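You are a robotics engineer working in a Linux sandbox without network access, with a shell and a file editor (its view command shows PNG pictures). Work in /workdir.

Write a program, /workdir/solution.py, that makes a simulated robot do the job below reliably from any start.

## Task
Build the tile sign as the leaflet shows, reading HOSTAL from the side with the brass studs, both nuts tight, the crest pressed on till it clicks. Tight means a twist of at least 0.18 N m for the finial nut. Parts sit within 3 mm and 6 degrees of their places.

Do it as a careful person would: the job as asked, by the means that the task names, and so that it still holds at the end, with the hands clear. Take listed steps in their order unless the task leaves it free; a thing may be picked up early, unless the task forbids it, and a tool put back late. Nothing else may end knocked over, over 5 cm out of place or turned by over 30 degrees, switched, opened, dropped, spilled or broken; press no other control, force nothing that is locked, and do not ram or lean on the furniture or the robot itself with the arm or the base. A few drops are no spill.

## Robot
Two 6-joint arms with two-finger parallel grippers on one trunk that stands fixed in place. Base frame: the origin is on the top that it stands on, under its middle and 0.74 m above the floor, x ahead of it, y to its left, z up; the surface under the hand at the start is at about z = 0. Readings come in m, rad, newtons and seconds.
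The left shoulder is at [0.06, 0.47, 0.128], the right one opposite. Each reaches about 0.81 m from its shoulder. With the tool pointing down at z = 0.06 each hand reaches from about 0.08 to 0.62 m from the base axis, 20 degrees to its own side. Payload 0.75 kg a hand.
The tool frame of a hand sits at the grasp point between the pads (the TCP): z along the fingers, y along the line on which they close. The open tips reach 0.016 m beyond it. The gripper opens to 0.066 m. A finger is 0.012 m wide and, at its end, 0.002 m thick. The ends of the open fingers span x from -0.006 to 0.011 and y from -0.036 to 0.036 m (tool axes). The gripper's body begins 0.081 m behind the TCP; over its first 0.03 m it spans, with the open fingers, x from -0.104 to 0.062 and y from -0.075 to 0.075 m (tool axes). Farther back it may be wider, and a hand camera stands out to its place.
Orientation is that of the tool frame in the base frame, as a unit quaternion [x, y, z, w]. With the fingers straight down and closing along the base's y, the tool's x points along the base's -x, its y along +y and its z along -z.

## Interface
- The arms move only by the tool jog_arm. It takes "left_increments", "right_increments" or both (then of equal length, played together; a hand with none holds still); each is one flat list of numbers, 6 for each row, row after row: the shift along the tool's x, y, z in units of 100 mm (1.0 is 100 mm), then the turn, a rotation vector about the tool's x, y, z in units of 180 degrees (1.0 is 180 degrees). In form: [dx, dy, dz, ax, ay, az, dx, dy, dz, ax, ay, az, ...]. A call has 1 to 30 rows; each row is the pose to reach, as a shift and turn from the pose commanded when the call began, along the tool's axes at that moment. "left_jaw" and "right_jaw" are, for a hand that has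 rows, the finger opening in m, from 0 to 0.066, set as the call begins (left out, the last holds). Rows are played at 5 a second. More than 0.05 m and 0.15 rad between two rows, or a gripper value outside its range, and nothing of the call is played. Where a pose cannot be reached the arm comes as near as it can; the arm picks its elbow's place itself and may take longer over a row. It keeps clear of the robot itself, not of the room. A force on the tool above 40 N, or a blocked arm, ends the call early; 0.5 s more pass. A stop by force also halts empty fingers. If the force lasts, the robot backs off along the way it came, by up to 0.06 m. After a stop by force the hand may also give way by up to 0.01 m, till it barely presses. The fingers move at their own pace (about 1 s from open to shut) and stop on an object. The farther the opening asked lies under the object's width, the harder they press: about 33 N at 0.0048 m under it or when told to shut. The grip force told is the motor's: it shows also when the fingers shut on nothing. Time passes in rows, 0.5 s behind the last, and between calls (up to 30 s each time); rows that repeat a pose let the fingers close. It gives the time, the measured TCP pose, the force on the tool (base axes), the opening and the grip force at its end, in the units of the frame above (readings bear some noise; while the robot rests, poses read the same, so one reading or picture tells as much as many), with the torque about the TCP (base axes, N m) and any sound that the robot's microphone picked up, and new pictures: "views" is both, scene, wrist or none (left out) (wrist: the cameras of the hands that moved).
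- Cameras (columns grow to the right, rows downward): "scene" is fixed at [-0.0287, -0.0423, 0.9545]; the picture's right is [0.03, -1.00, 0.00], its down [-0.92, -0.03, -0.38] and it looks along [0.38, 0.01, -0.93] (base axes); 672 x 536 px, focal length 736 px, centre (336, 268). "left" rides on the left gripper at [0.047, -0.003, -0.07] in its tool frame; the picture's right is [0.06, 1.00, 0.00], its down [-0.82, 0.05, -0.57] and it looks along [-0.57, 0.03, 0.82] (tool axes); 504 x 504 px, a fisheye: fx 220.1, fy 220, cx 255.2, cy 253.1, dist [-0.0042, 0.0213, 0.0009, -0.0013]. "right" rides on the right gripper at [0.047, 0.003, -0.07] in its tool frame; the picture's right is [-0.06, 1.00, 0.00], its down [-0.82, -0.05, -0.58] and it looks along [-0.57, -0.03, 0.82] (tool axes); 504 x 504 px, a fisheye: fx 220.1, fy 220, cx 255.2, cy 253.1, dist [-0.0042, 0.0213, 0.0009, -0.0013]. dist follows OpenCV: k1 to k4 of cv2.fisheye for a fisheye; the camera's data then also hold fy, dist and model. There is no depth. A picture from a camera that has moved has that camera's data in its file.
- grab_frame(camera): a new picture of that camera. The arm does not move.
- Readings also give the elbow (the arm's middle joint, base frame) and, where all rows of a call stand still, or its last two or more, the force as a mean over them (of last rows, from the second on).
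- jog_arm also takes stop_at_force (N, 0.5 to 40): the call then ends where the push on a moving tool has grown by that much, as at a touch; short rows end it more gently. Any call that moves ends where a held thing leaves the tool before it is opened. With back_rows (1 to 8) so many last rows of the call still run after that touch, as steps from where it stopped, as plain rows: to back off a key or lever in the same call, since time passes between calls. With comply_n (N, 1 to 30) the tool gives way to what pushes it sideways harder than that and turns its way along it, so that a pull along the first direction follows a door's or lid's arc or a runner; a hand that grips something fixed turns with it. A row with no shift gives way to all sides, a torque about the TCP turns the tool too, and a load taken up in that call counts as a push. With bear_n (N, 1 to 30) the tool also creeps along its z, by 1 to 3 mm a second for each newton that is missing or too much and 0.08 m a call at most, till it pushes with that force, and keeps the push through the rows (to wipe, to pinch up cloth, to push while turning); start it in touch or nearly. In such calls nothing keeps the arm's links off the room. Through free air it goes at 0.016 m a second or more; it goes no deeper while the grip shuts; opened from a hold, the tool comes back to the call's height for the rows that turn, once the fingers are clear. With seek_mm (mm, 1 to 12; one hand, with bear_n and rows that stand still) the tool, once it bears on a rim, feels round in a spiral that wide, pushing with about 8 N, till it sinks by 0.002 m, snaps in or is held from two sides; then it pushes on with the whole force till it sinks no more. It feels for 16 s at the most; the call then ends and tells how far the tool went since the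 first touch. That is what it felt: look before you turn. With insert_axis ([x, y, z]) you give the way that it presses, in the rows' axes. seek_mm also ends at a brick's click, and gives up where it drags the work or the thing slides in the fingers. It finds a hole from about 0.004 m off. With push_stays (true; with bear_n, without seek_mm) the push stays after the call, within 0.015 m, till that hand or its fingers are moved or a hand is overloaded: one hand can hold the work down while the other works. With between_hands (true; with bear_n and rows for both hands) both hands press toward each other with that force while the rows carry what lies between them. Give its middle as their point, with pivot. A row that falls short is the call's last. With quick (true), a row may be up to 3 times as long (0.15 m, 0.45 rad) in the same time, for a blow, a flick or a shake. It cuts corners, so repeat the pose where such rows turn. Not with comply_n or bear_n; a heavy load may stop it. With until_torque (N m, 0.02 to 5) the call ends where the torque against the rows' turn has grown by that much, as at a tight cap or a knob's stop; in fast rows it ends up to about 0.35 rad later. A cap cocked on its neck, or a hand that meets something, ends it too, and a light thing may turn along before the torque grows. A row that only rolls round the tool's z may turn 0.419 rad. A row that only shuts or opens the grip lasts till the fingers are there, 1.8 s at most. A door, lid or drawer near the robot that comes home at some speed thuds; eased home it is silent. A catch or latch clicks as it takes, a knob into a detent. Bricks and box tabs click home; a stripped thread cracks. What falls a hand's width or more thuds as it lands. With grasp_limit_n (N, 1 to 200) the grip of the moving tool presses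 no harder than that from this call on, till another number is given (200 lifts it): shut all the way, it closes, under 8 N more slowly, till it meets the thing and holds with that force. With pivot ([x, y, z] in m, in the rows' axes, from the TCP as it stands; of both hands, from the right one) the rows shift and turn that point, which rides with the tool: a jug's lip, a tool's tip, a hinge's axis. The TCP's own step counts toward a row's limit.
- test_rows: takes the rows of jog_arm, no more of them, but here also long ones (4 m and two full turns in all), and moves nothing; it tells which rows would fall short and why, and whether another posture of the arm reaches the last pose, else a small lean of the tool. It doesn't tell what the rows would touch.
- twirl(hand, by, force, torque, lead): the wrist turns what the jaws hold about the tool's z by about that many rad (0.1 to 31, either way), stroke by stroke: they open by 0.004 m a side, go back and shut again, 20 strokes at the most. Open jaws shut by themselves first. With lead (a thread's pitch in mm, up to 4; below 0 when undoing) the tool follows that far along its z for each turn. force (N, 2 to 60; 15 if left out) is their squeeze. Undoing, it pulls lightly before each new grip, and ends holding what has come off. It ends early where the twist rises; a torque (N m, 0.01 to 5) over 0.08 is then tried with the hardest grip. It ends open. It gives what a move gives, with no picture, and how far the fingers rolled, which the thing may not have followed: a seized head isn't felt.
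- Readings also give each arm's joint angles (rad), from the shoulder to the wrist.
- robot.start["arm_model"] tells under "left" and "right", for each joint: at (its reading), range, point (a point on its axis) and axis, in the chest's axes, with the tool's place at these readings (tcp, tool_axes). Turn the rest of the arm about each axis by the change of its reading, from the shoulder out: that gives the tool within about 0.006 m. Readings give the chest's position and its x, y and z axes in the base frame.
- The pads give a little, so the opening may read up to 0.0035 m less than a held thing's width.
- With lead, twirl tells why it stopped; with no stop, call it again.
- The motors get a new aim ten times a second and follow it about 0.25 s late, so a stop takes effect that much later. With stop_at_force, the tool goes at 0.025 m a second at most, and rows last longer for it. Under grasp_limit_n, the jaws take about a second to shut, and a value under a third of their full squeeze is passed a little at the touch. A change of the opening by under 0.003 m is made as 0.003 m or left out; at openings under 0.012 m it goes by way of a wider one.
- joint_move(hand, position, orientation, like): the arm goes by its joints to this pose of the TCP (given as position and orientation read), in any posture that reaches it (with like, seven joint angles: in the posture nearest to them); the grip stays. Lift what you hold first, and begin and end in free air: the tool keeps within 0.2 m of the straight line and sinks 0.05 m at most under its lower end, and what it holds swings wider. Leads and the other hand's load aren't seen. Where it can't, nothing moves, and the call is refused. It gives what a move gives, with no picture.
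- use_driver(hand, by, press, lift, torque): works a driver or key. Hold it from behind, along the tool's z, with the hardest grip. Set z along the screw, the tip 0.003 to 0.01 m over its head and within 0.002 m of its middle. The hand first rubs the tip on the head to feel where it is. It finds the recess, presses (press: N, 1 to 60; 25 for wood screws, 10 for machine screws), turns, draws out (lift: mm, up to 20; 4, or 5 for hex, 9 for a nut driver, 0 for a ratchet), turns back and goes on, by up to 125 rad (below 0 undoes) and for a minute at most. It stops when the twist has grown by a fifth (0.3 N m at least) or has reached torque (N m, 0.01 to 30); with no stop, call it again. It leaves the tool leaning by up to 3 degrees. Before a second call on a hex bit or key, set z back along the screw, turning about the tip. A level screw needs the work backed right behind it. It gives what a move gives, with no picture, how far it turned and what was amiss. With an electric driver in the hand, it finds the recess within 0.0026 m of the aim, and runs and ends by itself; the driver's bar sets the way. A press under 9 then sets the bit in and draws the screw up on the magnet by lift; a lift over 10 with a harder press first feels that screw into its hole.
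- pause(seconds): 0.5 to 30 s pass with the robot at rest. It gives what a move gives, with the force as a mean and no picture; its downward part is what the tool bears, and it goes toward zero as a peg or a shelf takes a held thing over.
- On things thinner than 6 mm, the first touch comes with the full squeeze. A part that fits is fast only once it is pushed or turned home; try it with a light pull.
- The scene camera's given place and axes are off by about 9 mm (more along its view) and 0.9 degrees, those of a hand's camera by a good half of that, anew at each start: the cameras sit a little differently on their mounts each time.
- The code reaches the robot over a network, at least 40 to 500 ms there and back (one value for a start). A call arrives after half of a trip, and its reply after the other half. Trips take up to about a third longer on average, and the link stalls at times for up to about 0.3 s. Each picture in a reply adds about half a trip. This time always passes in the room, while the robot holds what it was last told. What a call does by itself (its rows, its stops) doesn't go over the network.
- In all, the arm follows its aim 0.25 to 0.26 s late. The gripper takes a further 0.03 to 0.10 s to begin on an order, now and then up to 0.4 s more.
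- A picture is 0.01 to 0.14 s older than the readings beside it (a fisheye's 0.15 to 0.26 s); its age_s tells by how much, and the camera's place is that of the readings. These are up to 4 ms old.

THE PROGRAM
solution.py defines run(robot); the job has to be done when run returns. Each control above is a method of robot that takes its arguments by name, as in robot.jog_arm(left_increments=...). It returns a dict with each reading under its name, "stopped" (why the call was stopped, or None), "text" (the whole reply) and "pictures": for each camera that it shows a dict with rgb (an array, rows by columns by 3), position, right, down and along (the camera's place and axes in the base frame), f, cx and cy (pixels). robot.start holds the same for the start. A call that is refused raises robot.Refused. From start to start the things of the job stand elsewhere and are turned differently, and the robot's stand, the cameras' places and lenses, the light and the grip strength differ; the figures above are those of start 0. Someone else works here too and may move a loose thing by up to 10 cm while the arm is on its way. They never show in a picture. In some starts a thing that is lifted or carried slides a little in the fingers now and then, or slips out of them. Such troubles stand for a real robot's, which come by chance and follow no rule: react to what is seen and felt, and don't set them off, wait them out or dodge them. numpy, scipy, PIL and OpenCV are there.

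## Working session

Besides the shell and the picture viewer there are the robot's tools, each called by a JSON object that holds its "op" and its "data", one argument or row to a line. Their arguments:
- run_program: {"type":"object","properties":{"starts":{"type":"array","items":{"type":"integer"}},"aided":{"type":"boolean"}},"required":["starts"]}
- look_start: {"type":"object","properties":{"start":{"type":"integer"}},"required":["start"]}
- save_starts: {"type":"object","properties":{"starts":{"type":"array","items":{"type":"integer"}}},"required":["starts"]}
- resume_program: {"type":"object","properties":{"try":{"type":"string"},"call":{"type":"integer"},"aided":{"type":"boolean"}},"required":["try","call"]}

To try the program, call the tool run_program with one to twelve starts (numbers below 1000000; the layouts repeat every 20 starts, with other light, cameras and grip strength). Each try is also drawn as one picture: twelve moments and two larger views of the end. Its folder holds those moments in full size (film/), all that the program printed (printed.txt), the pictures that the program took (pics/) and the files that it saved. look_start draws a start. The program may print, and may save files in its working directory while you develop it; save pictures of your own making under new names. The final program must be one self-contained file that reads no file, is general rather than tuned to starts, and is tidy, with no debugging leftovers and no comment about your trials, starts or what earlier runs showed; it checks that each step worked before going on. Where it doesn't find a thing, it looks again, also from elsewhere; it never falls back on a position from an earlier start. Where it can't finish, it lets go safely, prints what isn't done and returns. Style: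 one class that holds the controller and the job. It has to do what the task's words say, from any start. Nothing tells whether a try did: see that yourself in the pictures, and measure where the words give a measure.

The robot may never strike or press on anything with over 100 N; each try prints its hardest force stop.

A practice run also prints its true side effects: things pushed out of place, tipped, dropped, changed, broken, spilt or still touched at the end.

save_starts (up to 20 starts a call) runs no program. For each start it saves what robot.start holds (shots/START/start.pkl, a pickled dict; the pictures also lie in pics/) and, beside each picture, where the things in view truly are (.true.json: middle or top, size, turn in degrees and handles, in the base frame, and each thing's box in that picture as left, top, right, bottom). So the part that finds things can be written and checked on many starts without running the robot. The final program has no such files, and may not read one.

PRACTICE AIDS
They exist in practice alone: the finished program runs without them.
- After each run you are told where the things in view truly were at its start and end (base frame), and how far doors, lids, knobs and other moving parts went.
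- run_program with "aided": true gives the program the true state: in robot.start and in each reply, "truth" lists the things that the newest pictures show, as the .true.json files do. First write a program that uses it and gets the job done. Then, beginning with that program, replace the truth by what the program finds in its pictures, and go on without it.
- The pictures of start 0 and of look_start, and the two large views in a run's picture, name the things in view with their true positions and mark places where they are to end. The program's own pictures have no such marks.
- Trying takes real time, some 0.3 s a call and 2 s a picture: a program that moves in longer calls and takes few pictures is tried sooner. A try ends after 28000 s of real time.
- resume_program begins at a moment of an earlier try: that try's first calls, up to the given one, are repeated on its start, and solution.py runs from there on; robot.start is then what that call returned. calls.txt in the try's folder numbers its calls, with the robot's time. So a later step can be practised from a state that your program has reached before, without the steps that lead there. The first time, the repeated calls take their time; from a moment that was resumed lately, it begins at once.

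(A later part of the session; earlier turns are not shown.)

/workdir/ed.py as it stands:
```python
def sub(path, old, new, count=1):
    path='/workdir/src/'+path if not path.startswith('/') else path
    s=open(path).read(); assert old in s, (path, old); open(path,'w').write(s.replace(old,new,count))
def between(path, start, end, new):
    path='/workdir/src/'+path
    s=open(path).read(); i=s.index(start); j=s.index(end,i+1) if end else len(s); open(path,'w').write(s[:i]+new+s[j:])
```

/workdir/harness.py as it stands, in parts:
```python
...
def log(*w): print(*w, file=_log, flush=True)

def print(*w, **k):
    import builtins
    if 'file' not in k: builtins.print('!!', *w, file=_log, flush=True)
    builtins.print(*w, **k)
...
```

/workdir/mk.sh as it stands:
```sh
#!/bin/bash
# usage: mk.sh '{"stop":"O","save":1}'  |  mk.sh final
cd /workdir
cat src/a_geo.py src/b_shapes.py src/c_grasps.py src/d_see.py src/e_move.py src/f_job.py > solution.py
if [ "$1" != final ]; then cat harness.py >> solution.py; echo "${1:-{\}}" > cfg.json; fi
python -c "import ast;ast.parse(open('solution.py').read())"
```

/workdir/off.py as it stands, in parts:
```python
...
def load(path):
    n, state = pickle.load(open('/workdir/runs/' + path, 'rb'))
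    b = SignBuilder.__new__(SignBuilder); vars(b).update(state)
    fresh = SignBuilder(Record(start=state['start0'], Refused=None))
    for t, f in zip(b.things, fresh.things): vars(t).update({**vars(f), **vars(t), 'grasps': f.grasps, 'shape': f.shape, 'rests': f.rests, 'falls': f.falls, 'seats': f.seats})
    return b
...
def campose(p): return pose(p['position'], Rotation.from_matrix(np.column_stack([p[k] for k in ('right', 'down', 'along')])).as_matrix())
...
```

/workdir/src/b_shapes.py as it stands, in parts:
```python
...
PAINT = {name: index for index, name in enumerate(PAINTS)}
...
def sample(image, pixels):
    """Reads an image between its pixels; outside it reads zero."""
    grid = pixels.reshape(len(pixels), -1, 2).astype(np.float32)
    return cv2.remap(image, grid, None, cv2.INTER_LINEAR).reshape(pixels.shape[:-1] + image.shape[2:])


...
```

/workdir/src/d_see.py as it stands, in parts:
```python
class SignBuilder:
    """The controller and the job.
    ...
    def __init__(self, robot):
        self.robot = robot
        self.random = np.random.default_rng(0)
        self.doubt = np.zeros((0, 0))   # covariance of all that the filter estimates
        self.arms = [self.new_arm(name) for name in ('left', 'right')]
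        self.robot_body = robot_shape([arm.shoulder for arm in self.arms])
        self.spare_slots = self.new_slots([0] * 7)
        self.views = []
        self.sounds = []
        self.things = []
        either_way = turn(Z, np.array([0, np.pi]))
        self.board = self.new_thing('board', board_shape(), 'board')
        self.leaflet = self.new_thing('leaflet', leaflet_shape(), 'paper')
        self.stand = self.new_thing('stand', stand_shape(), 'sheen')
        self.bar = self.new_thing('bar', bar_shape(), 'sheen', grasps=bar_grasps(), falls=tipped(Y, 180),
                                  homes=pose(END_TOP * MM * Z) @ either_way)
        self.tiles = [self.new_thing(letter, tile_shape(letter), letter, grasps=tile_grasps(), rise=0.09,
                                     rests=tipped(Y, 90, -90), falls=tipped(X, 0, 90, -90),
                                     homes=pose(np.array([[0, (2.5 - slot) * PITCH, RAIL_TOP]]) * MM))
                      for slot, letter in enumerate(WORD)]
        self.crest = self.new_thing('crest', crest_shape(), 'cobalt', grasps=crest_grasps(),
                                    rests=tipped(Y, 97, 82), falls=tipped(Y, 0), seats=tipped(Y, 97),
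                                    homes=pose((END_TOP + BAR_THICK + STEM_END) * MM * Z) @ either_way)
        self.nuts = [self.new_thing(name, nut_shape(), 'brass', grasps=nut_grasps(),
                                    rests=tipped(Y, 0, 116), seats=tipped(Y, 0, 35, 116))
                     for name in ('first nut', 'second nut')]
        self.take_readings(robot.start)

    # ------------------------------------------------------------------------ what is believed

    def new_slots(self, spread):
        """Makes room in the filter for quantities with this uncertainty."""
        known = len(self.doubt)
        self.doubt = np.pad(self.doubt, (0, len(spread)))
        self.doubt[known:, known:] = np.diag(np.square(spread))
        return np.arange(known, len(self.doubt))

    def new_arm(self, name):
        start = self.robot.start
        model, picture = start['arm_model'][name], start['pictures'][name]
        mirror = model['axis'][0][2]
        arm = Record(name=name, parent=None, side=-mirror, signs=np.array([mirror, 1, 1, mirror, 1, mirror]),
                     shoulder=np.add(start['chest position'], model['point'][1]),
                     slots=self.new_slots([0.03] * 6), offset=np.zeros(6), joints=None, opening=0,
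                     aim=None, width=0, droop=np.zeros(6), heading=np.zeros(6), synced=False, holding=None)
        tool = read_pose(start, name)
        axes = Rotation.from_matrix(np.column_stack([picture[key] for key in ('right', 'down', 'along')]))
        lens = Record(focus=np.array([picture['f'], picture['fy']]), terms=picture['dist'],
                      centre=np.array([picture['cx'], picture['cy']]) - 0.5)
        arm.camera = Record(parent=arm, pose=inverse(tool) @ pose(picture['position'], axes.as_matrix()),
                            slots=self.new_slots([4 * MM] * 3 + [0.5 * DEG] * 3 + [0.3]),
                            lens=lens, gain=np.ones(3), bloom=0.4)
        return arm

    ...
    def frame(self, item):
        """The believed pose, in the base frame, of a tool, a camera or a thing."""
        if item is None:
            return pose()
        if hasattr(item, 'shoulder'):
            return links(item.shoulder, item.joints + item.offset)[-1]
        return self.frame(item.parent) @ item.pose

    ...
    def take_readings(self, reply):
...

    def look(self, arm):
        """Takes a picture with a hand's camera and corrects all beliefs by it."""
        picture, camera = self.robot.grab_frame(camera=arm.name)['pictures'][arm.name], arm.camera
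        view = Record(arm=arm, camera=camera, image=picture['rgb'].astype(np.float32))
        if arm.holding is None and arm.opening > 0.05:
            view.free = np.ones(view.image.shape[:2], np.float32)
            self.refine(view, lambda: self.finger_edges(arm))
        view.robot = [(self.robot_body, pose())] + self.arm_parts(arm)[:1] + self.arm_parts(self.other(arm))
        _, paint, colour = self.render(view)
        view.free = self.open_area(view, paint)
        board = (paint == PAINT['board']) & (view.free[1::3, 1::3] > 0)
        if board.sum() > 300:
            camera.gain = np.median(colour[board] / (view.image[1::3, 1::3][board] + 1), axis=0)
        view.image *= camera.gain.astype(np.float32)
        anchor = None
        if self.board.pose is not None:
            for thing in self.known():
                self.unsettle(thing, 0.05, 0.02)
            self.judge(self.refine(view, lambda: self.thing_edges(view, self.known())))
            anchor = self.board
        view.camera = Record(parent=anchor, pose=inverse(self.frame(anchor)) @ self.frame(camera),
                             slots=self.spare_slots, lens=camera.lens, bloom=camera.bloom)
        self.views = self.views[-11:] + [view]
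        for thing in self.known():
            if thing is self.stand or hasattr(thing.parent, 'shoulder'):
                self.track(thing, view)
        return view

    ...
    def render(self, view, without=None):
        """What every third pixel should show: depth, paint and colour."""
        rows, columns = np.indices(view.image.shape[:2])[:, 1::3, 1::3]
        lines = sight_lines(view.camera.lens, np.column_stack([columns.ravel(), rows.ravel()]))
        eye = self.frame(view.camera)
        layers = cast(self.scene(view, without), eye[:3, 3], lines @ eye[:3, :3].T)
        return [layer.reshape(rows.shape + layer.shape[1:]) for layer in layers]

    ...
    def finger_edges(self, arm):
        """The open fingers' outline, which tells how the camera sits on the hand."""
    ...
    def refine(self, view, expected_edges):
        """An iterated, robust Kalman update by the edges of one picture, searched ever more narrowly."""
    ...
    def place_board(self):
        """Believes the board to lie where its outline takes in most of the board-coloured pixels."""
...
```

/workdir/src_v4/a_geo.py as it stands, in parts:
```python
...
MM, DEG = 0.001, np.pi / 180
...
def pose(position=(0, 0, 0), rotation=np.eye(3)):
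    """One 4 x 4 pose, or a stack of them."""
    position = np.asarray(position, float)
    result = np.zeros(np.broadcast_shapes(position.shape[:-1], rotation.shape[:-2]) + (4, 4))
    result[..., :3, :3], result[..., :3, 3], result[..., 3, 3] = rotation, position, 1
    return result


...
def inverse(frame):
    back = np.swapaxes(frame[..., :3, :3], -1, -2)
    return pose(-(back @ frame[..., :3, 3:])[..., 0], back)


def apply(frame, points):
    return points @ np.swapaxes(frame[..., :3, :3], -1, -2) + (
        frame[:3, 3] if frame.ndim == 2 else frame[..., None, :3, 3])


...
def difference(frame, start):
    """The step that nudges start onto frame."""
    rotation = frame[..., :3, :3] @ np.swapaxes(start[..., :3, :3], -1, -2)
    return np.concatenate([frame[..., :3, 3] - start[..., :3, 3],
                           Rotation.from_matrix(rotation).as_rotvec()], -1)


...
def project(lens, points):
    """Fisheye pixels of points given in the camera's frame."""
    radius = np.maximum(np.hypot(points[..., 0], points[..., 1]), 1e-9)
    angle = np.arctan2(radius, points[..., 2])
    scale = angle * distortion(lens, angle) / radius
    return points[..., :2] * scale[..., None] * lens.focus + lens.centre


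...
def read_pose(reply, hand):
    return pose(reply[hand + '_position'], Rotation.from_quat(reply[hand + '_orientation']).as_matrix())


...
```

View /workdir/v/a.jpg

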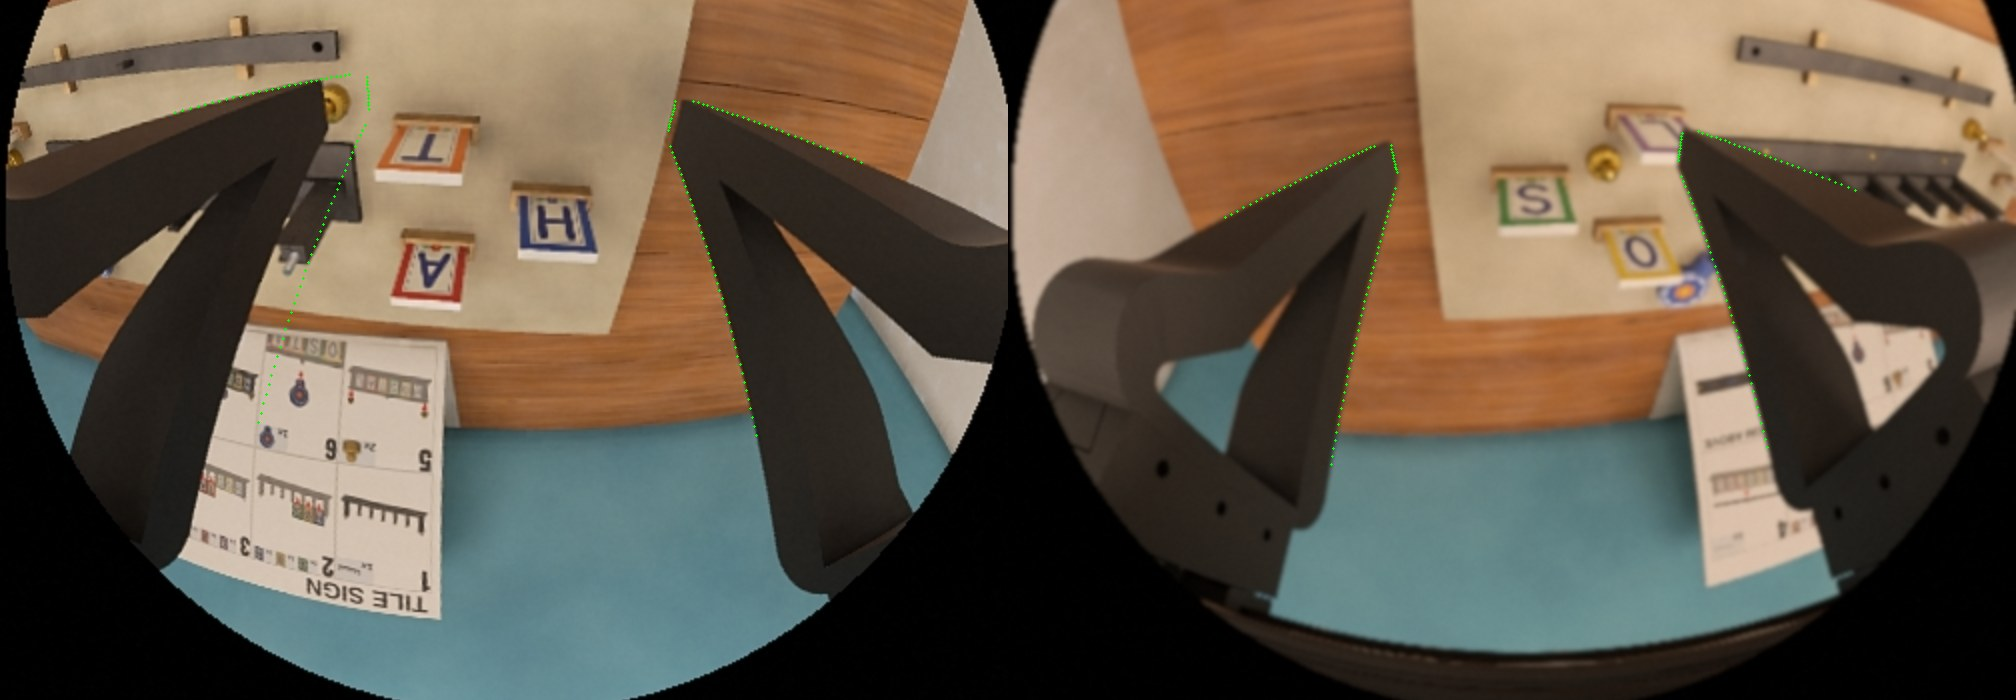

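{"op": "save_starts", "data": {
  "starts": [100,101,102,103,104,105,106,107,108,109,110,111,112,113,114,115,116,117,118,119]
}}

```text
shots/100: start.pkl, pics/000_scene.true.json, pics/000_right.true.json, pics/000_left.true.json
shots/101: start.pkl, pics/000_scene.true.json, pics/000_right.true.json, pics/000_left.true.json
shots/102: start.pkl, pics/000_scene.true.json, pics/000_right.true.json, pics/000_left.true.json
shots/103: start.pkl, pics/000_scene.true.json, pics/000_right.true.json, pics/000_left.true.json
shots/104: start.pkl, pics/000_scene.true.json, pics/000_right.true.json, pics/000_left.true.json
shots/105: start.pkl, pics/000_scene.true.json, pics/000_right.true.json, pics/000_left.true.json
shots/106: start.pkl, pics/000_scene.true.json, pics/000_right.true.json, pics/000_left.true.json
shots/107: start.pkl, pics/000_scene.true.json, pics/000_right.true.json, pics/000_left.true.json
shots/108: start.pkl, pics/000_scene.true.json, pics/000_right.true.json, pics/000_left.true.json
shots/109: start.pkl, pics/000_scene.true.json, pics/000_right.true.json, pics/000_left.true.json
shots/110: start.pkl, pics/000_scene.true.json, pics/000_right.true.json, pics/000_left.true.json
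shots/111: start.pkl, pics/000_scene.true.json, pics/000_right.true.json, pics/000_left.true.json
shots/112: start.pkl, pics/000_scene.true.json, pics/000_right.true.json, pics/000_left.true.json
shots/113: start.pkl, pics/000_scene.true.json, pics/000_right.true.json, pics/000_left.true.json
shots/114: start.pkl, pics/000_scene.true.json, pics/000_right.true.json, pics/000_left.true.json
shots/115: start.pkl, pics/000_scene.true.json, pics/000_right.true.json, pics/000_left.true.json
shots/116: start.pkl, pics/000_scene.true.json, pics/000_right.true.json, pics/000_left.true.json
shots/117: start.pkl, pics/000_scene.true.json, pics/000_right.true.json, pics/000_left.true.json
shots/118: start.pkl, pics/000_scene.true.json, pics/000_right.true.json, pics/000_left.true.json
shots/119: start.pkl, pics/000_scene.true.json, pics/000_right.true.json, pics/000_left.true.json
```

{"op": "save_starts", "data": {
  "starts": [120,121,122,123,124,125,126,127,128,129,130,131,132,133,134,135,136,137,138,139]
}}

```text
shots/120: start.pkl, pics/000_scene.true.json, pics/000_right.true.json, pics/000_left.true.json
shots/121: start.pkl, pics/000_scene.true.json, pics/000_right.true.json, pics/000_left.true.json
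shots/122: start.pkl, pics/000_scene.true.json, pics/000_right.true.json, pics/000_left.true.json
shots/123: start.pkl, pics/000_scene.true.json, pics/000_right.true.json, pics/000_left.true.json
shots/124: start.pkl, pics/000_scene.true.json, pics/000_right.true.json, pics/000_left.true.json
shots/125: start.pkl, pics/000_scene.true.json, pics/000_right.true.json, pics/000_left.true.json
shots/126: start.pkl, pics/000_scene.true.json, pics/000_right.true.json, pics/000_left.true.json
shots/127: start.pkl, pics/000_scene.true.json, pics/000_right.true.json, pics/000_left.true.json
shots/128: start.pkl, pics/000_scene.true.json, pics/000_right.true.json, pics/000_left.true.json
shots/129: start.pkl, pics/000_scene.true.json, pics/000_right.true.json, pics/000_left.true.json
shots/130: start.pkl, pics/000_scene.true.json, pics/000_right.true.json, pics/000_left.true.json
shots/131: start.pkl, pics/000_scene.true.json, pics/000_right.true.json, pics/000_left.true.json
shots/132: start.pkl, pics/000_scene.true.json, pics/000_right.true.json, pics/000_left.true.json
shots/133: start.pkl, pics/000_scene.true.json, pics/000_right.true.json, pics/000_left.true.json
shots/134: start.pkl, pics/000_scene.true.json, pics/000_right.true.json, pics/000_left.true.json
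shots/135: start.pkl, pics/000_scene.true.json, pics/000_right.true.json, pics/000_left.true.json
shots/136: start.pkl, pics/000_scene.true.json, pics/000_right.true.json, pics/000_left.true.json
shots/137: start.pkl, pics/000_scene.true.json, pics/000_right.true.json, pics/000_left.true.json
shots/138: start.pkl, pics/000_scene.true.json, pics/000_right.true.json, pics/000_left.true.json
shots/139: start.pkl, pics/000_scene.true.json, pics/000_right.true.json, pics/000_left.true.json
```

{"op": "save_starts", "data": {
  "starts": [140,141,142,143,144,145,146,147,148,149,150,151,152,153,154,155,156,157,158,159]
}}

```text
shots/140: start.pkl, pics/000_scene.true.json, pics/000_right.true.json, pics/000_left.true.json
shots/141: start.pkl, pics/000_scene.true.json, pics/000_right.true.json, pics/000_left.true.json
shots/142: start.pkl, pics/000_scene.true.json, pics/000_right.true.json, pics/000_left.true.json
shots/143: start.pkl, pics/000_scene.true.json, pics/000_right.true.json, pics/000_left.true.json
shots/144: start.pkl, pics/000_scene.true.json, pics/000_right.true.json, pics/000_left.true.json
shots/145: start.pkl, pics/000_scene.true.json, pics/000_right.true.json, pics/000_left.true.json
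shots/146: start.pkl, pics/000_scene.true.json, pics/000_right.true.json, pics/000_left.true.json
shots/147: start.pkl, pics/000_scene.true.json, pics/000_right.true.json, pics/000_left.true.json
shots/148: start.pkl, pics/000_scene.true.json, pics/000_right.true.json, pics/000_left.true.json
shots/149: start.pkl, pics/000_scene.true.json, pics/000_right.true.json, pics/000_left.true.json
shots/150: start.pkl, pics/000_scene.true.json, pics/000_right.true.json, pics/000_left.true.json
shots/151: start.pkl, pics/000_scene.true.json, pics/000_right.true.json, pics/000_left.true.json
shots/152: start.pkl, pics/000_scene.true.json, pics/000_right.true.json, pics/000_left.true.json
shots/153: start.pkl, pics/000_scene.true.json, pics/000_right.true.json, pics/000_left.true.json
shots/154: start.pkl, pics/000_scene.true.json, pics/000_right.true.json, pics/000_left.true.json
shots/155: start.pkl, pics/000_scene.true.json, pics/000_right.true.json, pics/000_left.true.json
shots/156: start.pkl, pics/000_scene.true.json, pics/000_right.true.json, pics/000_left.true.json
shots/157: start.pkl, pics/000_scene.true.json, pics/000_right.true.json, pics/000_left.true.json
shots/158: start.pkl, pics/000_scene.true.json, pics/000_right.true.json, pics/000_left.true.json
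shots/159: start.pkl, pics/000_scene.true.json, pics/000_right.true.json, pics/000_left.true.json
```

{"op": "save_starts", "data": {
  "starts": [160,161,162,163,164,165,166,167,168,169,170,171,172,173,174,175,176,177,178,179]
}}

```text
shots/160: start.pkl, pics/000_scene.true.json, pics/000_right.true.json, pics/000_left.true.json
shots/161: start.pkl, pics/000_scene.true.json, pics/000_right.true.json, pics/000_left.true.json
shots/162: start.pkl, pics/000_scene.true.json, pics/000_right.true.json, pics/000_left.true.json
shots/163: start.pkl, pics/000_scene.true.json, pics/000_right.true.json, pics/000_left.true.json
shots/164: start.pkl, pics/000_scene.true.json, pics/000_right.true.json, pics/000_left.true.json
shots/165: start.pkl, pics/000_scene.true.json, pics/000_right.true.json, pics/000_left.true.json
shots/166: start.pkl, pics/000_scene.true.json, pics/000_right.true.json, pics/000_left.true.json
shots/167: start.pkl, pics/000_scene.true.json, pics/000_right.true.json, pics/000_left.true.json
shots/168: start.pkl, pics/000_scene.true.json, pics/000_right.true.json, pics/000_left.true.json
shots/169: start.pkl, pics/000_scene.true.json, pics/000_right.true.json, pics/000_left.true.json
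shots/170: start.pkl, pics/000_scene.true.json, pics/000_right.true.json, pics/000_left.true.json
shots/171: start.pkl, pics/000_scene.true.json, pics/000_right.true.json, pics/000_left.true.json
shots/172: start.pkl, pics/000_scene.true.json, pics/000_right.true.json, pics/000_left.true.json
shots/173: start.pkl, pics/000_scene.true.json, pics/000_right.true.json, pics/000_left.true.json
shots/174: start.pkl, pics/000_scene.true.json, pics/000_right.true.json, pics/000_left.true.json
shots/175: start.pkl, pics/000_scene.true.json, pics/000_right.true.json, pics/000_left.true.json
shots/176: start.pkl, pics/000_scene.true.json, pics/000_right.true.json, pics/000_left.true.json
shots/177: start.pkl, pics/000_scene.true.json, pics/000_right.true.json, pics/000_left.true.json
shots/178: start.pkl, pics/000_scene.true.json, pics/000_right.true.json, pics/000_left.true.json
shots/179: start.pkl, pics/000_scene.true.json, pics/000_right.true.json, pics/000_left.true.json
```

{"op": "save_starts", "data": {
  "starts": [180,181,182,183,184,185,186,187,188,189,190,191,192,193,194,195,196,197,198,199]
}}

```text
shots/180: start.pkl, pics/000_scene.true.json, pics/000_right.true.json, pics/000_left.true.json
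shots/181: start.pkl, pics/000_scene.true.json, pics/000_right.true.json, pics/000_left.true.json
shots/182: start.pkl, pics/000_scene.true.json, pics/000_right.true.json, pics/000_left.true.json
shots/183: start.pkl, pics/000_scene.true.json, pics/000_right.true.json, pics/000_left.true.json
shots/184: start.pkl, pics/000_scene.true.json, pics/000_right.true.json, pics/000_left.true.json
shots/185: start.pkl, pics/000_scene.true.json, pics/000_right.true.json, pics/000_left.true.json
shots/186: start.pkl, pics/000_scene.true.json, pics/000_right.true.json, pics/000_left.true.json
shots/187: start.pkl, pics/000_scene.true.json, pics/000_right.true.json, pics/000_left.true.json
shots/188: start.pkl, pics/000_scene.true.json, pics/000_right.true.json, pics/000_left.true.json
shots/189: start.pkl, pics/000_scene.true.json, pics/000_right.true.json, pics/000_left.true.json
shots/190: start.pkl, pics/000_scene.true.json, pics/000_right.true.json, pics/000_left.true.json
shots/191: start.pkl, pics/000_scene.true.json, pics/000_right.true.json, pics/000_left.true.json
shots/192: start.pkl, pics/000_scene.true.json, pics/000_right.true.json, pics/000_left.true.json
shots/193: start.pkl, pics/000_scene.true.json, pics/000_right.true.json, pics/000_left.true.json
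shots/194: start.pkl, pics/000_scene.true.json, pics/000_right.true.json, pics/000_left.true.json
shots/195: start.pkl, pics/000_scene.true.json, pics/000_right.true.json, pics/000_left.true.json
shots/196: start.pkl, pics/000_scene.true.json, pics/000_right.true.json, pics/000_left.true.json
shots/197: start.pkl, pics/000_scene.true.json, pics/000_right.true.json, pics/000_left.true.json
shots/198: start.pkl, pics/000_scene.true.json, pics/000_right.true.json, pics/000_left.true.json
shots/199: start.pkl, pics/000_scene.true.json, pics/000_right.true.json, pics/000_left.true.json
```

```bash
cd /workdir; cat > /tmp/e.py <<'EOF'
from ed import *
sub('d_see.py', """        self.take_readings(robot.start)

""", """        self.take_readings(robot.start)
        for arm in self.arms:
            self.seat_camera(arm, robot.start['pictures'][arm.name]['rgb'])

""")
sub('d_see.py', """    def look(self, arm):
""", '''    def seat_camera(self, arm, image):
        """Shifts a camera's believed place to where the open fingers' outline best parts dark from light."""
        camera, edges = arm.camera, self.finger_edges(arm)
        light = cv2.GaussianBlur(np.log(image.sum(2, dtype=np.float32) + 30), (0, 0), 1.5)
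        points, best = apply(inverse(self.frame(camera)), edges.points), np.zeros(3)
        for spread, count in ((8, 5000), (2, 500)):
            shifts = best + self.random.normal(size=(count, 3)) * spread * MM
            pixels = project(camera.lens, points - shifts[:, None])
            inner, outer = (sample(light, pixels + side * edges.normals) for side in (-3, 3))
            best = shifts[np.tanh(2 * (outer - inner)).sum(1).argmax()]
        camera.pose = camera.pose @ pose(best)

    def look(self, arm):
''')
sub('d_see.py', "self.new_slots([4 * MM] * 3 + [0.5 * DEG] * 3 + [0.3])", "self.new_slots([2.5 * MM] * 3 + [0.5 * DEG] * 3 + [0.3])")
EOF
PYTHONPATH=. python /tmp/e.py
cat > t41.py <<'EOF'
from off import *
R=[]
for s in list(range(20))+list(range(100,200)):
    s0=pickle.load(open(f'shots/{s}/start.pkl','rb')); t0=time.time()
    b=SignBuilder(Record(start=s0,Refused=None))
    for a in b.arms:
        m=inverse(read_pose(s0,a.name))@campose(s0['pictures'][a.name]); c=difference(a.camera.pose,m)
        v=Record(arm=a,camera=a.camera,image=s0['pictures'][a.name]['rgb'].astype(np.float32)); v.free=np.ones((504,504),np.float32)
        E=b.refine(v,lambda:b.finger_edges(a)); d=difference(a.camera.pose,m); f=E.fitting.reshape(2,-1).mean(1)
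        R.append(np.r_[d[:3]@m[:3,:3]/MM,d[3:]/DEG,f,(d-c)[:3]/MM])
        if f.min()<0.75 or np.linalg.norm(d[:3])>15*MM or np.abs(d-c)[:3].max()>2.5*MM: print(s,a.name,'coarse',(c[:3]/MM).round(1),'fine',(d[:3]/MM).round(1),(d[3:]/DEG).round(1),f.round(2))
R=np.array(R); print(R.mean(0).round(2),R.std(0).round(2),np.abs(R).max(0).round(1),sep='\n')
EOF
time python t41.py
```

```text
5 right coarse [-11.7   0.7  11.1] fine [-12.9   0.4   9.5] [-0.3  0.3 -0.2] [1.   0.59]
11 left coarse [ 5.2  0.5 -1.9] fine [ 5.4 -0.1 -5.1] [-0.2  0.1 -0.2] [0.78 0.99]
11 right coarse [ 2.3 -2.4  1.5] fine [ 2.6 -1.  -1.3] [0.  0.3 0.8] [1.   0.69]
12 right coarse [-3.8  3.9  2.4] fine [-3.4  3.8  1.3] [-0.  -0.3  0. ] [1.  0.7]
102 left coarse [-14.3   2.1  12.9] fine [-14.3   1.5  12.8] [-0.4 -0.2 -0.2] [1.   0.98]
110 left coarse [ 3.7  3.1 -7. ] fine [ 3.3  3.1 -9.7] [ 0.   0.1 -0.1] [0.59 0.88]
111 left coarse [-3.3 -0.9 -5.3] fine [-3.3 -1.  -5.8] [-0.3 -0.   0.1] [0.7  0.99]
114 left coarse [-5.  -2.   2.5] fine [-5.9 -2.1  0.9] [-0.   0.3 -0.2] [0.56 0.94]
114 right coarse [ 1.5 -0.5  1.2] fine [ 1.3 -0.1 -0.7] [-0.1  0.2  0.4] [0.86 0.71]
115 right coarse [ 0.4 -0.  -4. ] fine [ 0.8 -0.4 -6.3] [-0.3 -0.1 -0.2] [0.99 0.66]
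127 left coarse [-5.  -5.  -5.2] fine [-5.3 -5.1 -7.8] [ 0.2  0.5 -0.1] [0.62 0.95]
131 left coarse [ 0.9  2.2 -4.6] fine [ 0.6  2.5 -4.4] [ 0.2 -0.  -0.1] [0.56 0.99]
131 right coarse [-12.2   5.5  12.8] fine [-13.    5.3  12.3] [-0.1  0.1  0.2] [1.  0.6]
151 left coarse [0.8 2.5 0.8] fine [ 0.7  2.1 -1.1] [-0.5 -0.4 -0.3] [0.66 0.94]
154 right coarse [-5.7 -1.2  5.2] fine [-5.8 -0.4  3.8] [ 0.1 -0.   0.4] [0.9  0.72]
161 left coarse [ 0.   0.3 -2.8] fine [ 0.6 -0.8 -7.1] [-0.2 -0.1 -0.5] [0.6  0.84]
163 right coarse [ 7.3  1.1 -6.8] fine [  7.7   0.9 -10.1] [-0.1  0.1 -0.1] [0.88 0.9 ]
164 right coarse [-8.5 -4.3 12.7] fine [-8.4 -3.9 12.3] [0.2 0.  0.2] [1. 1.]
171 right coarse [-4.8  3.3 -1.4] fine [-5.4  3.1 -1.5] [-0.1  0.   0.2] [1.   0.74]
188 left coarse [ 1.9 -0.2 -6.7] fine [ 2.5 -0.8 -7.5] [-0.6 -0.3  0. ] [0.64 0.96]
191 left coarse [-0.5 -0.   1.7] fine [-0.9 -0.5  0.6] [-0.2  0.2 -0.1] [0.59 0.96]
191 right coarse [-3.7 -2.4  6.4] fine [-3.5 -1.2  4.7] [ 0.  -0.1  0.6] [1.  0.7]
195 left coarse [-4.8  4.8  1.5] fine [-6.6  4.8 -1.4] [-0.4  0.1  0.2] [0.62 0.96]
[-0.27  0.75 -0.04 -0.06  0.03  0.02  0.96  0.96 -0.03 -0.02 -0.62]
[3.34 3.21 6.07 0.32 0.27 0.28 0.09 0.07 0.38 0.51 0.85]
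[10.4  9.4 18.7  0.8  0.8  0.8  1.   1.   1.8  1.5  4.2]
real	1m28.509s
user	2m8.649s
sys	0m3.137s
```

```bash
cd /workdir; sed -i "s/T.get('middle') or T.get('top')/T['centre']/" t42.py; time python t42.py
```

```text
141 [ 17. -23.] [ 12. -12.] [0.39 0.8 ]
167 [ -7. -35.] [2. 6.] [0.8  0.79]
[ 8.346 10.996] [5.358 2.754]
real	1m25.407s
user	2m42.500s
sys	0m3.264s
```

```bash
cd /workdir; cat > t43.py <<'EOF'
import os; os.environ['OPENBLAS_NUM_THREADS']='1'
from off import *
from multiprocessing import Pool
cv2.setNumThreads(1)
def one(s):
    s0=pickle.load(open(f'shots/{s}/start.pkl','rb'))
    b=SignBuilder(Record(start=s0,Refused=None,grab_frame=lambda camera:s0))
    for a in b.arms: b.look(a)
    b.place_board(); out=[]
    for a in b.arms:
        v=b.look(a); im=s0['pictures'][a.name]['rgb'].astype(np.float32); g=im.mean(2)
        _,paint,_=b.render(v); m=cv2.erode((paint==PAINT['board']).astype(np.uint8),np.ones((5,5)))>0
        hp=(g-cv2.GaussianBlur(g,(0,0),1.5))[1::3,1::3][m]
        gx=np.hypot(cv2.Sobel(g,-1,1,0),cv2.Sobel(g,-1,0,1)); g2=cv2.GaussianBlur(g,(0,0),2); gx2=np.hypot(cv2.Sobel(g2,-1,1,0),cv2.Sobel(g2,-1,0,1))
        mm=inverse(read_pose(s0,a.name))@campose(s0['pictures'][a.name])
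        G=a.camera.gain
        out.append([s,a is b.arms[1],G.mean(),G[0]/G[2],G[1]**2/G[0]/G[2],np.median(np.abs(hp))*1.48,np.percentile(gx[100:400,100:400],99.5)/np.percentile(gx2[100:400,100:400],99.5),np.linalg.norm(difference(a.camera.pose,mm)[:3])/MM,np.abs(a.offset).max()/DEG])
    return out
with Pool(2) as p: R=np.array(p.map(one,list(range(100,200)))).reshape(-1,9)
np.save('light.npy',R)
for k,n in enumerate(['gain','r/b','green','noise','sharp','mount','offset'],2):
    o=np.argsort(R[:,k]); print(n,'median %.2f'%np.median(R[:,k]),'low',[f'{R[i,0]:.0f}{"lr"[int(R[i,1])]}:{R[i,k]:.2f}' for i in o[:5]],'high',[f'{R[i,0]:.0f}{"lr"[int(R[i,1])]}:{R[i,k]:.2f}' for i in o[::-1][:5]])
EOF
time python t43.py
```

```text
gain median 1.09 low ['104l:0.77', '124l:0.81', '122r:0.83', '158l:0.83', '191r:0.86'] high ['190r:1.46', '103l:1.41', '126r:1.38', '129l:1.35', '197r:1.33']
r/b median 0.98 low ['102r:0.78', '175r:0.81', '138r:0.81', '197l:0.82', '102l:0.84'] high ['105l:1.33', '151l:1.16', '146l:1.16', '165r:1.15', '109l:1.15']
green median 1.03 low ['105l:0.94', '190l:0.96', '196r:0.97', '143r:0.97', '137r:0.97'] high ['142r:1.12', '161r:1.10', '162r:1.10', '109r:1.10', '172r:1.10']
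noise median 1.48 low ['124l:0.80', '131r:0.82', '181r:0.84', '198l:0.84', '191l:0.88'] high ['164r:2.84', '122r:2.78', '149l:2.72', '172r:2.71', '123l:2.70']
sharp median 2.22 low ['105l:1.70', '166l:1.71', '134l:1.72', '158r:1.74', '155r:1.75'] high ['102l:2.86', '119l:2.81', '152l:2.74', '163r:2.71', '196l:2.70']
mount median 6.42 low ['144r:1.05', '191l:1.24', '114r:1.49', '103l:1.50', '117r:1.81'] high ['102l:19.26', '131r:18.60', '164r:15.43', '155l:14.87', '100l:14.75']
offset median 1.70 low ['178l:0.06', '198l:0.15', '138l:0.20', '158l:0.22', '118l:0.24'] high ['161r:4.91', '121r:4.84', '181r:4.73', '101r:4.60', '141r:4.58']
real	1m11.145s
user	2m14.026s
sys	0m2.067s
```

```bash
cd /workdir; du -sh runs; df -h /workdir | tail -1; ./mk.sh '{"save":1}'
```

```text
7.6G	runs
/dev/vda        252G  9.5G   72G  12% /
```

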